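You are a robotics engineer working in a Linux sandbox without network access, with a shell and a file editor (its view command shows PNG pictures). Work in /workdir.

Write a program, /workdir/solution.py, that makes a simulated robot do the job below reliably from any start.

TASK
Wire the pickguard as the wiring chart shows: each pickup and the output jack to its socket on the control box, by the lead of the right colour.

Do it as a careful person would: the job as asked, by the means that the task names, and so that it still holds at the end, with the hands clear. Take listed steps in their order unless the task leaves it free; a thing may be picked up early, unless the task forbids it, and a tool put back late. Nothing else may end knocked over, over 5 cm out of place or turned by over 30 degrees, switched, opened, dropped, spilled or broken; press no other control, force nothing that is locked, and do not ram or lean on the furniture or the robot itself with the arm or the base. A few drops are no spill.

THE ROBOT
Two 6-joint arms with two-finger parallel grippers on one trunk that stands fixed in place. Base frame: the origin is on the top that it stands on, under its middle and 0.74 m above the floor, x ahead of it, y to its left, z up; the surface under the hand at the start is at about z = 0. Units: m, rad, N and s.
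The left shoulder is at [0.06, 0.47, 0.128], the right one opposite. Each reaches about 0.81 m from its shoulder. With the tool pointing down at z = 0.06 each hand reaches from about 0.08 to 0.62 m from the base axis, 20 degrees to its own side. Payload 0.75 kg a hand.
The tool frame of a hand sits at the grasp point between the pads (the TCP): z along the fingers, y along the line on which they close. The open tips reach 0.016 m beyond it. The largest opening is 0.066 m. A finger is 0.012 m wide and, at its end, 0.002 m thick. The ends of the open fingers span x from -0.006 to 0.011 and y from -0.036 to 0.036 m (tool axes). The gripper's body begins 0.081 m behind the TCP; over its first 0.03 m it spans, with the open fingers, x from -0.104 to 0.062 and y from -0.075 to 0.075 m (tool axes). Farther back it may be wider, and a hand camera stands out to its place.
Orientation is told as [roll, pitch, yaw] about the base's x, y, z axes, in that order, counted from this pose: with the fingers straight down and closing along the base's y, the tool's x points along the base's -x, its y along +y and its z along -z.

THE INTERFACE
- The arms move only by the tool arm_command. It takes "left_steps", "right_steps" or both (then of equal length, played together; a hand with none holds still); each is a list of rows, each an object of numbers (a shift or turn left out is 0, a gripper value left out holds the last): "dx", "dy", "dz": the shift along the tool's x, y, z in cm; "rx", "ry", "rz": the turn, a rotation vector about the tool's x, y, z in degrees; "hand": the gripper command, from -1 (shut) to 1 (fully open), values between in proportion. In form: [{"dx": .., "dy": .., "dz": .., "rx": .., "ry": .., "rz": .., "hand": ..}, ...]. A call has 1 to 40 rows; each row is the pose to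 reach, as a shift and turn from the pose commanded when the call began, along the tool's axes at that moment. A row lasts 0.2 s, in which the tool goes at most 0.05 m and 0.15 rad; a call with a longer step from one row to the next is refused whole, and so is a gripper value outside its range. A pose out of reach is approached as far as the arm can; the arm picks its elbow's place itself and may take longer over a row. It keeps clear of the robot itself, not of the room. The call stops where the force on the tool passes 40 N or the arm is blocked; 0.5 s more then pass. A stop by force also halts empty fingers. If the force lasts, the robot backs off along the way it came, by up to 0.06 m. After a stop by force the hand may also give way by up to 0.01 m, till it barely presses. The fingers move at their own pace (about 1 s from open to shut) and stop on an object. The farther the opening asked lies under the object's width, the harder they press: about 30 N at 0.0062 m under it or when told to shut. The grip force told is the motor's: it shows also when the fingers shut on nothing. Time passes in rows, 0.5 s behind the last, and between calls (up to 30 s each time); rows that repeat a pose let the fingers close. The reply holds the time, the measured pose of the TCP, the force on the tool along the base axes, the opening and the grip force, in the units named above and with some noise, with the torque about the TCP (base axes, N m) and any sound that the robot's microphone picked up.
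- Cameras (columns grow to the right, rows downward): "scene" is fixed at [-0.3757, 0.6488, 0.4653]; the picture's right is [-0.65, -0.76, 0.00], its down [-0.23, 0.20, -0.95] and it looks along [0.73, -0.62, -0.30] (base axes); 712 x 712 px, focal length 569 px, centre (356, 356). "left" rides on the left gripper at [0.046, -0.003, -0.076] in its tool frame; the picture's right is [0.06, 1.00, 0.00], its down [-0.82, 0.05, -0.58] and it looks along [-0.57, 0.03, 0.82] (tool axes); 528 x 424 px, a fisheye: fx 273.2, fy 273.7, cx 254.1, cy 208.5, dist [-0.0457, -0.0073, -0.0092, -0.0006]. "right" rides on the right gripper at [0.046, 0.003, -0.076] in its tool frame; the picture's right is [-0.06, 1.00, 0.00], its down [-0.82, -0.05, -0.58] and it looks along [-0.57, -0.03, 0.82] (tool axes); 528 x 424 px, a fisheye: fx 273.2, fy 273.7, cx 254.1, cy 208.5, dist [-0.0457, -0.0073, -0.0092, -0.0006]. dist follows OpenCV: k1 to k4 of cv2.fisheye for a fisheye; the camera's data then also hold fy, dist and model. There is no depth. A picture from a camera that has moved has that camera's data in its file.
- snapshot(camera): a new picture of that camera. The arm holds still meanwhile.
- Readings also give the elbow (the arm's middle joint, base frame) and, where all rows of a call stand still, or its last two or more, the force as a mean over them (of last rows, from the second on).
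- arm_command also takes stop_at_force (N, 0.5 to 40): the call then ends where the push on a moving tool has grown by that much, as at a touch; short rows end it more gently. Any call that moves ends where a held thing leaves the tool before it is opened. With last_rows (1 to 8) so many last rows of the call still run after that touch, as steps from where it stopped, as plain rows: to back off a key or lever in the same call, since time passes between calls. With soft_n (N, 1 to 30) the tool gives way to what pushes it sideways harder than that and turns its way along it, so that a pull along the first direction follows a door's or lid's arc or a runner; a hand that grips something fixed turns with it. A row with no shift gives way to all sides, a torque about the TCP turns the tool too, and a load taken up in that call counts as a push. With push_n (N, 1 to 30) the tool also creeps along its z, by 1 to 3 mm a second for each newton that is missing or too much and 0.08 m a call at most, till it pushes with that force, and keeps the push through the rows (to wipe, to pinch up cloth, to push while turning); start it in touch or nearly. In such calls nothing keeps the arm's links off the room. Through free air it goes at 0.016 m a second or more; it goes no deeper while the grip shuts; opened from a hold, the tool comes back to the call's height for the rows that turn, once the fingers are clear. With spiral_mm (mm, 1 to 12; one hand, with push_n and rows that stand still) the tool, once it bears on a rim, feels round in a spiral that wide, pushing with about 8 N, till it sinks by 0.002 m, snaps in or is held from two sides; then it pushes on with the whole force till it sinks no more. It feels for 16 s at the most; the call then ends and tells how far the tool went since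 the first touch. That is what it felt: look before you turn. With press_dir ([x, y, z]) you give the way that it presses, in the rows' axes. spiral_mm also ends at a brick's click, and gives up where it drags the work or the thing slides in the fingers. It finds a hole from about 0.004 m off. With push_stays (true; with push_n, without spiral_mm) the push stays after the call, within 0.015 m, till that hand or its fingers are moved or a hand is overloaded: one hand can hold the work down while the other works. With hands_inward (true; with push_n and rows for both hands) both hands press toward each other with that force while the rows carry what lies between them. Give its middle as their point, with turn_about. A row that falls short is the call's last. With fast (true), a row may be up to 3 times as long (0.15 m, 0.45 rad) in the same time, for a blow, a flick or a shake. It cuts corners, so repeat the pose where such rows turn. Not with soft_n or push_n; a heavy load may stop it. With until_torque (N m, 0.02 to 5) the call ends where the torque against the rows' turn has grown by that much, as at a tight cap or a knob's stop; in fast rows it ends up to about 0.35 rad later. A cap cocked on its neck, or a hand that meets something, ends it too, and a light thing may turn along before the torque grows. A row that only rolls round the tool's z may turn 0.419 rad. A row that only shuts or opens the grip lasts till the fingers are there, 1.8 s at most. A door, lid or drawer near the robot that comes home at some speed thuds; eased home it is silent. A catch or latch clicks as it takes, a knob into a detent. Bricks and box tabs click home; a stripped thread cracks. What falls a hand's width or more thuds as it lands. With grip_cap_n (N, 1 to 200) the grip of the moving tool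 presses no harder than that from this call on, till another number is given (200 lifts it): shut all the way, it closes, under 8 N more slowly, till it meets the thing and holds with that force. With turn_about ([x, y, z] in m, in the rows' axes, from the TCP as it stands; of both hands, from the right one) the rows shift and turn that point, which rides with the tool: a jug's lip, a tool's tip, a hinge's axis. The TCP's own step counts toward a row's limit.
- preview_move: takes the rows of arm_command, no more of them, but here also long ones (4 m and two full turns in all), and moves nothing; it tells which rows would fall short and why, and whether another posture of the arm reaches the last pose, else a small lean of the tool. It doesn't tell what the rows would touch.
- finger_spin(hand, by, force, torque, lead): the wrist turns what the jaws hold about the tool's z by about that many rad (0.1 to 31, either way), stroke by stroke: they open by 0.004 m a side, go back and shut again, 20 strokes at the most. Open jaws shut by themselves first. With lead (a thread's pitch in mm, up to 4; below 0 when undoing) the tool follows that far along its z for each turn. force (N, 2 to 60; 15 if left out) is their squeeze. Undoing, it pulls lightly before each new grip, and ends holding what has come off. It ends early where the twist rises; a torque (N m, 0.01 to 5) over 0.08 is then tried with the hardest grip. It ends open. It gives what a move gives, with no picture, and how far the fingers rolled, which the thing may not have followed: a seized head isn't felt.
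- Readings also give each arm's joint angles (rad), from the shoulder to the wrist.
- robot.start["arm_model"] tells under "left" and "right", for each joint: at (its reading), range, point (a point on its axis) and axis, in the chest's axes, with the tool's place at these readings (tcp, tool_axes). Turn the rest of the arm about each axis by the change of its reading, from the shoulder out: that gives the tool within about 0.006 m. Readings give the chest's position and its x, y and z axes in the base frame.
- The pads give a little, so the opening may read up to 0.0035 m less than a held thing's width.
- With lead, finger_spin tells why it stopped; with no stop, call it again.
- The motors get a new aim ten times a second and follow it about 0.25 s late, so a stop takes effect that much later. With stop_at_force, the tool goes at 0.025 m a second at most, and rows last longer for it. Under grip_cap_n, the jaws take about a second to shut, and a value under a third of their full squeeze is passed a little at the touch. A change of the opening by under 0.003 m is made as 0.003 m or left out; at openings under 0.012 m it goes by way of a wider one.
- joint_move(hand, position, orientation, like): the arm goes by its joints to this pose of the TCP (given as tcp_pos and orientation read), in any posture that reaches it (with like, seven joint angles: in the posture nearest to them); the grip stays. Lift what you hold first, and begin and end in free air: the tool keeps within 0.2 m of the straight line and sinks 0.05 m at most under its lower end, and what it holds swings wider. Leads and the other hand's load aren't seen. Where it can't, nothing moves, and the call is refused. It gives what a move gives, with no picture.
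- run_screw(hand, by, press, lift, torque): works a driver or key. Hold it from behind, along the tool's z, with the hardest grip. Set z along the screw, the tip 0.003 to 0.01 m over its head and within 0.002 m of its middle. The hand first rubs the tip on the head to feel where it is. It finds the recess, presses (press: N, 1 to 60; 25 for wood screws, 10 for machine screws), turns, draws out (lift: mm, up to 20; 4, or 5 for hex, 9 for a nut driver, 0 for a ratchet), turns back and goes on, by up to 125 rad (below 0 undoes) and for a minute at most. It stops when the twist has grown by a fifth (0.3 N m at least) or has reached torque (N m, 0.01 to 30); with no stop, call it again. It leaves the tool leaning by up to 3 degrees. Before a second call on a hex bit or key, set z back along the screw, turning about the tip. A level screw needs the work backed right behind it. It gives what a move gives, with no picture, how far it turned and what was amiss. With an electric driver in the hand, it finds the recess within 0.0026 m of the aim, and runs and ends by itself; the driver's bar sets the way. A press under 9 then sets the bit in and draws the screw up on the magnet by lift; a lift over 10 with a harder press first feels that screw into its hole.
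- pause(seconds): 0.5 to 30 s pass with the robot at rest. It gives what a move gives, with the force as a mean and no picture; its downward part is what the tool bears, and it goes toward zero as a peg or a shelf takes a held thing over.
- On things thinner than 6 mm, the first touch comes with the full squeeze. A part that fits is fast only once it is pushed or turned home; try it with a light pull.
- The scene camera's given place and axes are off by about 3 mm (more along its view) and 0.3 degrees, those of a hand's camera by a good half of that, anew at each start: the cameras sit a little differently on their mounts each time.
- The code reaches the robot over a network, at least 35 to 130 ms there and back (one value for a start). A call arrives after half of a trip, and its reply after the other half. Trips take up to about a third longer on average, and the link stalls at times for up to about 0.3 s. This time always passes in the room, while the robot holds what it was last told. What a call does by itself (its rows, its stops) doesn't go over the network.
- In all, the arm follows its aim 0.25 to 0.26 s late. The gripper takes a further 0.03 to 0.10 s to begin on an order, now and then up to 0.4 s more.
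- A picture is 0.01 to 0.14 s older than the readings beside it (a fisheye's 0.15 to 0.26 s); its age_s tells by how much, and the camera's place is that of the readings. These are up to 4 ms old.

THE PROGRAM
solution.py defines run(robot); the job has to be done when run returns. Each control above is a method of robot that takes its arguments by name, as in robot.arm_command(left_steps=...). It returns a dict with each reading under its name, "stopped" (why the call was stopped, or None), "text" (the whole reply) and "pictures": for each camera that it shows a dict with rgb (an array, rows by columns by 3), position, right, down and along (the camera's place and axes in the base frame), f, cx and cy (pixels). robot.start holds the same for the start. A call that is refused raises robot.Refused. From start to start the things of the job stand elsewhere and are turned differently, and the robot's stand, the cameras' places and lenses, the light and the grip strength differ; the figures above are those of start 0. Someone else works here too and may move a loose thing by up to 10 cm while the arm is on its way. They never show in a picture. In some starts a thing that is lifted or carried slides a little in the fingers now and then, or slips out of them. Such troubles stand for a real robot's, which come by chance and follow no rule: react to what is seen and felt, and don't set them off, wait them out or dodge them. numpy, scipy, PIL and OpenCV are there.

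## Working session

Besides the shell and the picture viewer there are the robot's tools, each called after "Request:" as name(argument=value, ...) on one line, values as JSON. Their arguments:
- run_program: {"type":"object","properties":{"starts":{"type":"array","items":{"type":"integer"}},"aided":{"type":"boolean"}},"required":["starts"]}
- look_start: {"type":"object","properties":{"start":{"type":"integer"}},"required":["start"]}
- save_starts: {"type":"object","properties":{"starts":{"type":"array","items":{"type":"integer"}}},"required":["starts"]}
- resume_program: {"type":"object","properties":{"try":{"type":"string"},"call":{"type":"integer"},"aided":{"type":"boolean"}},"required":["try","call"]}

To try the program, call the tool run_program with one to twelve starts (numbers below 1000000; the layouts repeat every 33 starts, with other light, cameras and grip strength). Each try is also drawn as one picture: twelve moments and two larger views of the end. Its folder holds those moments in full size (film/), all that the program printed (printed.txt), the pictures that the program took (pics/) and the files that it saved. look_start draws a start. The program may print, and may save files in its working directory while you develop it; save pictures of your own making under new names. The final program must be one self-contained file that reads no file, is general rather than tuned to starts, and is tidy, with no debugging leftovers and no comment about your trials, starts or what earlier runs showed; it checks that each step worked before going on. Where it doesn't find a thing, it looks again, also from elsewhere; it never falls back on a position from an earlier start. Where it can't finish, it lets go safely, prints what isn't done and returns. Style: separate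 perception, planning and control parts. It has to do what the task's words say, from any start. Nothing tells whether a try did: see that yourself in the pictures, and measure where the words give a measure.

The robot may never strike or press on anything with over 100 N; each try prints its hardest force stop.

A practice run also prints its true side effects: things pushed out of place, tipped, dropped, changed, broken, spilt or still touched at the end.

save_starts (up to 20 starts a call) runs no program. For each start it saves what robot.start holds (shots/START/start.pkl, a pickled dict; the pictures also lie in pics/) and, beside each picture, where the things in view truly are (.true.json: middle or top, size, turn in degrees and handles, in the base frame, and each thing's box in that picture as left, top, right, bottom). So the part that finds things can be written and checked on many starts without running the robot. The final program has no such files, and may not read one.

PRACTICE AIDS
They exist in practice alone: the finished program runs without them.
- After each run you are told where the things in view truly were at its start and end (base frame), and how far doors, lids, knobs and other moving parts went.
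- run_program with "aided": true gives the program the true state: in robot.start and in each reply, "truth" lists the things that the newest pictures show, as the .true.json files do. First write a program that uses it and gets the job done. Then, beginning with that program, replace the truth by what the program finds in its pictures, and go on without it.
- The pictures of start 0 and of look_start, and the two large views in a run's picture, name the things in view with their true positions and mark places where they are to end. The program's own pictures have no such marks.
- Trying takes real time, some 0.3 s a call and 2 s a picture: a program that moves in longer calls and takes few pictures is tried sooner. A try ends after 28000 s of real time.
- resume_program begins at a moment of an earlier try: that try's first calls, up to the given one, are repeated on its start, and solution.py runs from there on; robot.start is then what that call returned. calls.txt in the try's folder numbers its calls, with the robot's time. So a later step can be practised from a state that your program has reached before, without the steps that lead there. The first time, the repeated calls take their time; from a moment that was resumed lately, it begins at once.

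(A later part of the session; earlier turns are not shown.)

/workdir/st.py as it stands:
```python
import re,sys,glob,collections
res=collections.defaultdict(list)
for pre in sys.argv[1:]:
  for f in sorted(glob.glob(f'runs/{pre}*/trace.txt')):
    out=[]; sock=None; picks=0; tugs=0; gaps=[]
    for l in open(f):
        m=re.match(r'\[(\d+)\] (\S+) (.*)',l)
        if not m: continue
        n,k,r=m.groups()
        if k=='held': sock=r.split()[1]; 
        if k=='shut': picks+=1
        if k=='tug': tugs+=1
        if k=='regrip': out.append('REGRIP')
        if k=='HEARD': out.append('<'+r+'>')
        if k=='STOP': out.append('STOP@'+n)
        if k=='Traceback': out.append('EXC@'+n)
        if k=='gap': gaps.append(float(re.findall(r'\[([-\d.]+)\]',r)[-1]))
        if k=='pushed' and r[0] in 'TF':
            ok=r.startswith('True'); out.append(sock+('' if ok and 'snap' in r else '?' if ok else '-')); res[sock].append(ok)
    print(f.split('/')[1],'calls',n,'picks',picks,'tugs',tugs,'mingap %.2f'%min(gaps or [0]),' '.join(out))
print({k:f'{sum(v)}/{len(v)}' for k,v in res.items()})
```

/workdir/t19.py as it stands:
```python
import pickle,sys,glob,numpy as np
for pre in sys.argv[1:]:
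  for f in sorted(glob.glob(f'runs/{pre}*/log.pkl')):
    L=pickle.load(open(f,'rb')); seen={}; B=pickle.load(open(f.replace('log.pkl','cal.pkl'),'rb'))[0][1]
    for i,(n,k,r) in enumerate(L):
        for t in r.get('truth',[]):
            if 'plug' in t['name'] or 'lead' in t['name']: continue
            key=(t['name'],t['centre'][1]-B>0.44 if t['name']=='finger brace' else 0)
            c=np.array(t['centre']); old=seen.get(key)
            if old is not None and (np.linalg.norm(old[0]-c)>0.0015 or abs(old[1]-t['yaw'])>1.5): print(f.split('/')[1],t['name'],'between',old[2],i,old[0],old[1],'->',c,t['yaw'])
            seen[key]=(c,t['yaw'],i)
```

```bash
cd /workdir; cat build.py; cat dev.py
```

```text
import sys,re,glob
s=''.join(open(f).read() for f in sorted(glob.glob('/workdir/src/*.py')))
if sys.argv[1]=='final': s=re.sub(r'^ *#D .*\n','',s,flags=re.M)
else: s=re.sub(r'^( *)#D ',r'\1',s,flags=re.M)+open('/workdir/dev.py').read()+'\n'.join(sys.argv[2:])+'\n'
open('/workdir/solution.py','w').write(s); compile(s,'solution.py','exec')


# ---- development logging
import pickle as _pk, time as _tm
class Spy:
    def __init__(s, robot):
        s._r = robot; s.start = robot.start; s.Refused = robot.Refused; s.log = [('start', {}, robot.start)]; s.out = open('trace.txt', 'w'); s.n = 0; s.truth = []; s.t = 0
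    def __getattr__(s, name):
        f = getattr(s._r, name)
        def call(**k):
            r = f(**k); s.n += 1; s.log.append((name, k, {a: b for a, b in r.items() if a != 'truth' or name == 'snapshot'})); s.t = r.get('time', s.t)
            if name == 'snapshot': s.truth = r.get('truth', [])
            if 'heard' in r and r['heard'] != 'snap': note('HEARD', r['heard'])
            return r
        return call
def spy(robot):
    global SPY; SPY = Spy(robot); return SPY
def note(*a): print('[%d]' % SPY.n, *a, file=SPY.out); SPY.out.flush()
def show(p): return '(%.1f %.1f %.1f y%.0f p%.1f s%.2f)' % (*(p.centre * 1000), np.degrees(p.yaw), np.degrees(p.pitch), p.score)
def truth(colour, p):
    T = [t for t in SPY.truth if t['name'] == colour + ' plug']
    if not T: return ''
    t = min(T, key=lambda t: np.linalg.norm(p.centre - t['centre'])); return 'TRUE %s y%d t%d' % (np.array(t['centre']) * 1000, t['yaw'] + 90, t['tilt'])
def snapped(arm):
    new = arm.clicks > getattr(arm, 'told', 0); arm.told = arm.clicks; return 'snap' if new else 'NO CLICK'
def keep(job): _pk.dump((job.board.pose, {k: h.errors for k, h in job.hands.items()}), open('cal.pkl', 'wb'))
np.set_printoptions(precision=2, suppress=True, linewidth=250)
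_run = run
def run(robot):
    try: _run(robot)
    finally: _pk.dump(SPY.log, open('log.pkl', 'wb'))
```

Request:
run_program(starts=[29,0,1,3,6,7,11,12], aided=true)

```text
start 29: the program ran to its end; ended at 760 s after 841 calls; force stops 0; side effects: none; picture: runs/030_start29/film.png
truly, at the start (base frame, m): white lead middle [0.271, 0.054, 0.002]; white plug middle [0.186, -0.008, 0.005], turned 107.0 degrees; white plug middle [0.174, 0.032, 0.005], turned 107.0 degrees; yellow lead middle [0.266, -0.174, 0.002]; yellow plug middle [0.258, -0.084, 0.005], turned -3.0 degrees; yellow plug middle [0.3, -0.086, 0.005], turned -3.0 degrees; blue lead middle [0.277, -0.31, 0.002]; blue plug middle [0.242, -0.237, 0.005], turned 11.0 degrees; blue plug middle [0.284, -0.23, 0.005], turned 10.0 degrees; red lead middle [0.29, -0.497, 0.002]; red plug middle [0.22, -0.47, 0.005], turned 53.0 degrees; red plug middle [0.245, -0.436, 0.005], turned 53.0 degrees; long tone bar middle [0.315, 0.37, 0.007], turned 0.0 degrees; bridge plate middle [0.435, 0.31, 0.01], turned 0.0 degrees; plate rest middle [0.435, 0.31, 0.004], turned -90.0 degrees; short tone bar middle [0.305, 0.33, 0.006], turned 0.0 degrees
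truly, at the end (base frame, m): white lead middle [0.303, -0.087, 0.02]; white plug middle [0.393, 0.0, 0.039], turned -90.0 degrees; white plug middle [0.394, -0.166, 0.038], turned -90.0 degrees; yellow lead middle [0.313, -0.124, 0.02]; yellow plug middle [0.393, -0.053, 0.039], turned -90.0 degrees; yellow plug middle [0.394, -0.2, 0.039], turned -90.0 degrees; blue lead middle [0.324, -0.172, 0.023]; blue plug middle [0.394, -0.106, 0.039], turned -90.0 degrees; blue plug middle [0.394, -0.234, 0.039], turned -90.0 degrees; red lead middle [0.368, -0.313, 0.025]; red plug middle [0.394, -0.36, 0.038], turned -90.0 degrees; red plug middle [0.394, -0.268, 0.038], turned -90.0 degrees; long tone bar middle [0.315, 0.37, 0.007], turned 0.0 degrees; short tone bar middle [0.305, 0.33, 0.006], turned 0.0 degrees; finger brace middle [0.29, 0.29, 0.005], turned 0.0 degrees; finger brace middle [0.295, 0.255, 0.005], turned -2.0 degrees
All four leads are plugged in as the chart shows.

start 0: the program ran to its end; ended at 865 s after 1022 calls; force stops 0; side effects: none; picture: runs/030_start0/film.png
truly, at the start (base frame, m): white lead middle [0.28, 0.086, 0.002]; white plug middle [0.191, 0.035, 0.005], turned 108.0 degrees; white plug middle [0.178, 0.075, 0.005], turned 107.0 degrees; yellow lead middle [0.288, -0.111, 0.002]; yellow plug middle [0.226, -0.045, 0.005], turned 33.0 degrees; yellow plug middle [0.261, -0.022, 0.005], turned 33.0 degrees; blue lead middle [0.227, -0.23, 0.002]; blue plug middle [0.245, -0.151, 0.005], turned -27.0 degrees; blue plug middle [0.282, -0.17, 0.005], turned -27.0 degrees; red lead middle [0.277, -0.479, 0.002]; red plug middle [0.203, -0.461, 0.005], turned 60.0 degrees; red plug middle [0.224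, -0.425, 0.005], turned 60.0 degrees; long tone bar middle [0.315, 0.37, 0.007], turned 0.0 degrees; bridge plate middle [0.435, 0.31, 0.01], turned 0.0 degrees; plate rest middle [0.435, 0.31, 0.004], turned -90.0 degrees; short tone bar middle [0.305, 0.33, 0.006], turned 0.0 degrees
truly, at the end (base frame, m): white lead middle [0.325, -0.092, 0.03]; white plug middle [0.393, 0.0, 0.038], turned 90.0 degrees; white plug middle [0.393, -0.166, 0.039], turned -89.0 degrees; yellow lead middle [0.323, -0.129, 0.031]; yellow plug middle [0.393, -0.053, 0.038], turned -90.0 degrees; yellow plug middle [0.393, -0.2, 0.039], turned -90.0 degrees; blue lead middle [0.326, -0.175, 0.021]; blue plug middle [0.393, -0.106, 0.038], turned -90.0 degrees; blue plug middle [0.393, -0.234, 0.038], turned -90.0 degrees; red lead middle [0.334, -0.325, 0.029]; red plug middle [0.393, -0.36, 0.039], turned -89.0 degrees; red plug middle [0.394, -0.268, 0.039], turned -90.0 degrees; long tone bar middle [0.315, 0.37, 0.007], turned 0.0 degrees; short tone bar middle [0.305, 0.33, 0.006], turned 0.0 degrees; finger brace middle [0.29, 0.29, 0.005], turned 0.0 degrees; finger brace middle [0.295, 0.255, 0.005], turned -2.0 degrees
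All four leads are plugged in as the chart shows.

start 1: the program ran to its end; ended at 697 s after 824 calls; force stops 0; side effects: none; picture: runs/030_start1/film.png
truly, at the start (base frame, m): white lead middle [0.48, 0.235, 0.002]; white plug middle [0.391, 0.183, 0.005], turned 108.0 degrees; white plug middle [0.377, 0.223, 0.005], turned 108.0 degrees; yellow lead middle [0.29, -0.136, 0.002]; yellow plug middle [0.232, -0.063, 0.005], turned 25.0 degrees; yellow plug middle [0.27, -0.045, 0.005], turned 25.0 degrees; blue lead middle [0.295, -0.368, 0.002]; blue plug middle [0.248, -0.303, 0.005], turned 21.0 degrees; blue plug middle [0.288, -0.288, 0.005], turned 21.0 degrees; red lead middle [0.294, -0.449, 0.002]; red plug middle [0.237, -0.499, 0.005], turned 115.0 degrees; red plug middle [0.219, -0.461, 0.005], turned 115.0 degrees; long tone bar middle [0.315, 0.37, 0.007], turned 0.0 degrees; bridge plate middle [0.435, 0.31, 0.01], turned 0.0 degrees; plate rest middle [0.435, 0.31, 0.004], turned -90.0 degrees; short tone bar middle [0.305, 0.33, 0.006], turned 0.0 degrees
truly, at the end (base frame, m): white lead middle [0.386, -0.096, 0.038]; white plug middle [0.393, 0.0, 0.038], turned 89.0 degrees; white plug middle [0.394, -0.166, 0.039], turned -90.0 degrees; yellow lead middle [0.321, -0.129, 0.03]; yellow plug middle [0.393, -0.053, 0.038], turned -90.0 degrees; yellow plug middle [0.393, -0.2, 0.039], turned -90.0 degrees; blue lead middle [0.326, -0.176, 0.021]; blue plug middle [0.394, -0.106, 0.039], turned -90.0 degrees; blue plug middle [0.394, -0.234, 0.038], turned -90.0 degrees; red lead middle [0.325, -0.312, 0.027]; red plug middle [0.394, -0.268, 0.038], turned -90.0 degrees; red plug middle [0.394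, -0.36, 0.038], turned -90.0 degrees; long tone bar middle [0.315, 0.37, 0.007], turned 0.0 degrees; short tone bar middle [0.305, 0.33, 0.006], turned 0.0 degrees; finger brace middle [0.29, 0.29, 0.005], turned 0.0 degrees; finger brace middle [0.295, 0.255, 0.005], turned -2.0 degrees
All four leads are plugged in as the chart shows.

start 3: the program ran to its end; ended at 679 s after 784 calls; force stops 0; side effects: none; picture: runs/030_start3/film.png
truly, at the start (base frame, m): white lead middle [0.37, 0.106, 0.002]; white plug middle [0.274, 0.069, 0.005], turned 99.0 degrees; white plug middle [0.267, 0.11, 0.005], turned 99.0 degrees; yellow lead middle [0.233, -0.151, 0.002]; yellow plug middle [0.244, -0.059, 0.005], turned -20.0 degrees; yellow plug middle [0.283, -0.073, 0.005], turned -20.0 degrees; blue lead middle [0.258, -0.385, 0.002]; blue plug middle [0.216, -0.316, 0.005], turned 16.0 degrees; blue plug middle [0.257, -0.304, 0.005], turned 16.0 degrees; red lead middle [0.405, -0.521, 0.002]; red plug middle [0.331, -0.536, 0.005], turned 85.0 degrees; red plug middle [0.334, -0.495, 0.005], turned 85.0 degrees; bracing leaflet middle [0.633, 0.545, 0.133], turned -90.0 degrees; long tone bar middle [0.315, 0.32, 0.007], turned 0.0 degrees; bridge plate middle [0.435, 0.26, 0.01], turned 0.0 degrees; short tone bar middle [0.305, 0.28, 0.006], turned 0.0 degrees
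truly, at the end (base frame, m): white lead middle [0.329, -0.132, 0.037]; white plug middle [0.393, -0.05, 0.039], turned 91.0 degrees; white plug middle [0.394, -0.216, 0.038], turned -90.0 degrees; yellow lead middle [0.313, -0.177, 0.02]; yellow plug middle [0.394, -0.103, 0.038], turned -90.0 degrees; yellow plug middle [0.394, -0.25, 0.038], turned -90.0 degrees; blue lead middle [0.325, -0.222, 0.02]; blue plug middle [0.394, -0.156, 0.039], turned -90.0 degrees; blue plug middle [0.394, -0.284, 0.038], turned -90.0 degrees; red lead middle [0.327, -0.36, 0.049]; red plug middle [0.394, -0.41, 0.038], turned -25.0 degrees; red plug middle [0.394, -0.318, 0.038], turned 90.0 degrees; long tone bar middle [0.315, 0.32, 0.007], turned 0.0 degrees; short tone bar middle [0.305, 0.28, 0.006], turned 0.0 degrees; finger brace middle [0.29, 0.24, 0.005], turned 0.0 degrees; finger brace middle [0.295, 0.205, 0.005], turned -2.0 degrees
All four leads are plugged in as the chart shows.

start 6: the program ran to its end; ended at 659 s after 770 calls; force stops 0; side effects: none; picture: runs/030_start6/film.png
truly, at the start (base frame, m): white lead middle [0.305, 0.044, 0.002]; white plug middle [0.2, 0.054, 0.005], turned 63.0 degrees; white plug middle [0.219, 0.091, 0.005], turned 63.0 degrees; yellow lead middle [0.192, -0.13, 0.002]; yellow plug middle [0.2, -0.037, 0.005], turned -18.0 degrees; yellow plug middle [0.239, -0.05, 0.005], turned -18.0 degrees; blue lead middle [0.235, -0.293, 0.002]; blue plug middle [0.239, -0.212, 0.005], turned -18.0 degrees; blue plug middle [0.279, -0.225, 0.005], turned -18.0 degrees; red lead middle [0.285, -0.458, 0.002]; red plug middle [0.23, -0.51, 0.005], turned 117.0 degrees; red plug middle [0.211,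 -0.473, 0.005], turned 117.0 degrees; long tone bar middle [0.315, 0.32, 0.007], turned 0.0 degrees; bracing leaflet middle [0.633, 0.545, 0.133], turned -90.0 degrees; bridge plate middle [0.435, 0.26, 0.01], turned 0.0 degrees; short tone bar middle [0.305, 0.28, 0.006], turned 0.0 degrees
truly, at the end (base frame, m): white lead middle [0.311, -0.134, 0.033]; white plug middle [0.394, -0.216, 0.038], turned -115.0 degrees; white plug middle [0.393, -0.05, 0.038], turned -91.0 degrees; yellow lead middle [0.312, -0.176, 0.021]; yellow plug middle [0.394, -0.103, 0.039], turned -90.0 degrees; yellow plug middle [0.394, -0.25, 0.038], turned -90.0 degrees; blue lead middle [0.323, -0.221, 0.025]; blue plug middle [0.394, -0.156, 0.039], turned -90.0 degrees; blue plug middle [0.394, -0.284, 0.038], turned -90.0 degrees; red lead middle [0.324, -0.363, 0.029]; red plug middle [0.394, -0.318, 0.038], turned -90.0 degrees; red plug middle [0.394, -0.41, 0.039], turned -90.0 degrees; long tone bar middle [0.315, 0.32, 0.007], turned 0.0 degrees; short tone bar middle [0.305, 0.28, 0.006], turned 0.0 degrees; finger brace middle [0.29, 0.24, 0.005], turned 0.0 degrees; finger brace middle [0.295, 0.205, 0.005], turned -2.0 degrees
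All four leads are plugged in as the chart shows.

start 7: the program ran to its end; ended at 751 s after 896 calls; force stops 0; side effects: none; picture: runs/030_start7/film.png
truly, at the start (base frame, m): white lead middle [0.241, 0.059, 0.002]; white plug middle [0.169, -0.014, 0.005], turned 123.0 degrees; white plug middle [0.146, 0.021, 0.005], turned 123.0 degrees; yellow lead middle [0.296, -0.193, 0.002]; yellow plug middle [0.242, -0.121, 0.005], turned 32.0 degrees; yellow plug middle [0.277, -0.099, 0.005], turned 32.0 degrees; blue lead middle [0.223, -0.319, 0.002]; blue plug middle [0.198, -0.242, 0.005], turned 3.0 degrees; blue plug middle [0.24, -0.24, 0.005], turned 3.0 degrees; red lead middle [0.317, -0.508, 0.002]; red plug middle [0.242, -0.522, 0.005], turned 84.0 degrees; red plug middle [0.246, -0.48, 0.005], turned 84.0 degrees; long tone bar middle [0.315, 0.32, 0.007], turned 0.0 degrees; bracing leaflet middle [0.633, 0.545, 0.133], turned -90.0 degrees; bridge plate middle [0.435, 0.26, 0.01], turned 0.0 degrees; short tone bar middle [0.305, 0.28, 0.006], turned 0.0 degrees
truly, at the end (base frame, m): white lead middle [0.323, -0.141, 0.03]; white plug middle [0.394, -0.05, 0.039], turned 90.0 degrees; white plug middle [0.394, -0.216, 0.038], turned -96.0 degrees; yellow lead middle [0.321, -0.177, 0.03]; yellow plug middle [0.394, -0.103, 0.039], turned -90.0 degrees; yellow plug middle [0.394, -0.25, 0.039], turned -90.0 degrees; blue lead middle [0.326, -0.224, 0.021]; blue plug middle [0.393, -0.156, 0.038], turned -90.0 degrees; blue plug middle [0.394, -0.284, 0.038], turned -90.0 degrees; red lead middle [0.334, -0.366, 0.031]; red plug middle [0.394, -0.41, 0.039], turned -90.0 degrees; red plug middle [0.394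, -0.318, 0.038], turned -90.0 degrees; long tone bar middle [0.315, 0.32, 0.007], turned 0.0 degrees; short tone bar middle [0.305, 0.28, 0.006], turned 0.0 degrees; finger brace middle [0.29, 0.24, 0.005], turned 0.0 degrees; finger brace middle [0.295, 0.205, 0.005], turned -2.0 degrees
All four leads are plugged in as the chart shows.

start 11: the program ran to its end; ended at 794 s after 942 calls; force stops 0; side effects: none; picture: runs/030_start11/film.png
truly, at the start (base frame, m): white lead middle [0.402, 0.236, 0.002]; white plug middle [0.325, 0.172, 0.005], turned 124.0 degrees; white plug middle [0.301, 0.207, 0.005], turned 124.0 degrees; yellow lead middle [0.122, -0.119, 0.002]; yellow plug middle [0.163, -0.035, 0.005], turned -39.0 degrees; yellow plug middle [0.195, -0.062, 0.005], turned -39.0 degrees; blue lead middle [0.21, -0.301, 0.002]; blue plug middle [0.23, -0.223, 0.005], turned -29.0 degrees; blue plug middle [0.267, -0.244, 0.005], turned -29.0 degrees; red lead middle [0.357, -0.436, 0.002]; red plug middle [0.287, -0.465, 0.005], turned 96.0 degrees; red plug middle [0.282, -0.423, 0.005], turned 96.0 degrees; long tone bar middle [0.315, 0.37, 0.007], turned 0.0 degrees; bridge plate middle [0.435, 0.31, 0.01], turned 0.0 degrees; plate rest middle [0.435, 0.31, 0.004], turned -90.0 degrees; short tone bar middle [0.305, 0.33, 0.006], turned 0.0 degrees
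truly, at the end (base frame, m): white lead middle [0.318, -0.076, 0.031]; white plug middle [0.394, 0.0, 0.039], turned 90.0 degrees; white plug middle [0.394, -0.166, 0.039], turned -89.0 degrees; yellow lead middle [0.313, -0.127, 0.02]; yellow plug middle [0.393, -0.053, 0.038], turned -90.0 degrees; yellow plug middle [0.394, -0.2, 0.038], turned -90.0 degrees; blue lead middle [0.324, -0.171, 0.022]; blue plug middle [0.394, -0.106, 0.039], turned -90.0 degrees; blue plug middle [0.394, -0.234, 0.038], turned -90.0 degrees; red lead middle [0.327, -0.309, 0.049]; red plug middle [0.394, -0.36, 0.038], turned -53.0 degrees; red plug middle [0.394, -0.268, 0.039], turned 90.0 degrees; long tone bar middle [0.315, 0.37, 0.007], turned 0.0 degrees; short tone bar middle [0.305, 0.33, 0.006], turned 0.0 degrees; finger brace middle [0.29, 0.29, 0.005], turned 0.0 degrees; finger brace middle [0.295, 0.255, 0.005], turned -2.0 degrees
All four leads are plugged in as the chart shows.

start 12: the program ran to its end; ended at 801 s after 911 calls; force stops 0; side effects: none; picture: runs/030_start12/film.png
truly, at the start (base frame, m): white lead middle [0.453, 0.15, 0.002]; white plug middle [0.356, 0.115, 0.005], turned 98.0 degrees; white plug middle [0.351, 0.157, 0.005], turned 98.0 degrees; yellow lead middle [0.19, -0.213, 0.002]; yellow plug middle [0.12, -0.152, 0.005], turned 36.0 degrees; yellow plug middle [0.154, -0.128, 0.005], turned 36.0 degrees; blue lead middle [0.23, -0.391, 0.002]; blue plug middle [0.208, -0.313, 0.005], turned 1.0 degrees; blue plug middle [0.25, -0.312, 0.005], turned 1.0 degrees; red lead middle [0.283, -0.509, 0.002]; red plug middle [0.22, -0.55, 0.005], turned 107.0 degrees; red plug middle [0.208, -0.51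, 0.005], turned 107.0 degrees; bracing leaflet middle [0.583, 0.545, 0.133], turned -90.0 degrees; long tone bar middle [0.265, 0.32, 0.007], turned 0.0 degrees; bridge plate middle [0.385, 0.26, 0.01], turned 0.0 degrees; plate rest middle [0.385, 0.26, 0.004], turned -90.0 degrees
truly, at the end (base frame, m): white lead middle [0.335, -0.145, 0.044]; white plug middle [0.343, -0.05, 0.038], turned -71.0 degrees; white plug middle [0.344, -0.216, 0.038], turned -90.0 degrees; yellow lead middle [0.262, -0.176, 0.02]; yellow plug middle [0.344, -0.103, 0.039], turned -90.0 degrees; yellow plug middle [0.343, -0.25, 0.038], turned -90.0 degrees; blue lead middle [0.275, -0.222, 0.022]; blue plug middle [0.344, -0.156, 0.038], turned -90.0 degrees; blue plug middle [0.344, -0.284, 0.039], turned -90.0 degrees; red lead middle [0.275, -0.361, 0.028]; red plug middle [0.343, -0.318, 0.039], turned -90.0 degrees; red plug middle [0.344, -0.41, 0.038], turned -89.0 degrees; long tone bar middle [0.265, 0.32, 0.007], turned 0.0 degrees; short tone bar middle [0.255, 0.28, 0.006], turned 0.0 degrees; finger brace middle [0.24, 0.24, 0.005], turned 0.0 degrees; bridge plate middle [0.385, 0.26, 0.01], turned 0.0 degrees
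All four leads are plugged in as the chart shows.
```

```bash
cd /workdir && cp -r src src_030 && python3 st.py 030 | cut -c1-220 | head -80; python3 t19.py 030 | head -30
```

```text
030_start0 calls 1020 picks 11 tugs 0 mingap 0.63 B BRIDGE M MIDDLE OUT- OUT- OUT JACK N- N NECK- NECK? REGRIP REGRIP
030_start1 calls 822 picks 10 tugs 0 mingap 0.14 B- B BRIDGE M MIDDLE OUT- OUT- OUT JACK N NECK
030_start11 calls 940 picks 12 tugs 0 mingap 0.60 B BRIDGE- BRIDGE M MIDDLE OUT JACK N NECK
030_start12 calls 909 picks 12 tugs 1 mingap 0.92 B BRIDGE M- M MIDDLE OUT JACK- JACK N NECK
030_start29 calls 839 picks 10 tugs 0 mingap 0.56 B BRIDGE M MIDDLE OUT JACK- JACK N NECK- NECK- NECK? REGRIP
030_start3 calls 782 picks 11 tugs 0 mingap 0.92 B BRIDGE M MIDDLE OUT JACK N NECK
030_start6 calls 768 picks 9 tugs 0 mingap 0.96 B- B BRIDGE M MIDDLE OUT- OUT JACK N NECK- NECK
030_start7 calls 894 picks 11 tugs 0 mingap 0.98 B- B BRIDGE M MIDDLE- MIDDLE- MIDDLE OUT JACK- JACK- JACK N NECK- NECK
{'B': '8/11', 'BRIDGE': '8/9', 'M': '8/9', 'MIDDLE': '8/10', 'OUT': '8/13', 'JACK': '8/12', 'N': '8/9', 'NECK': '8/13'}
```

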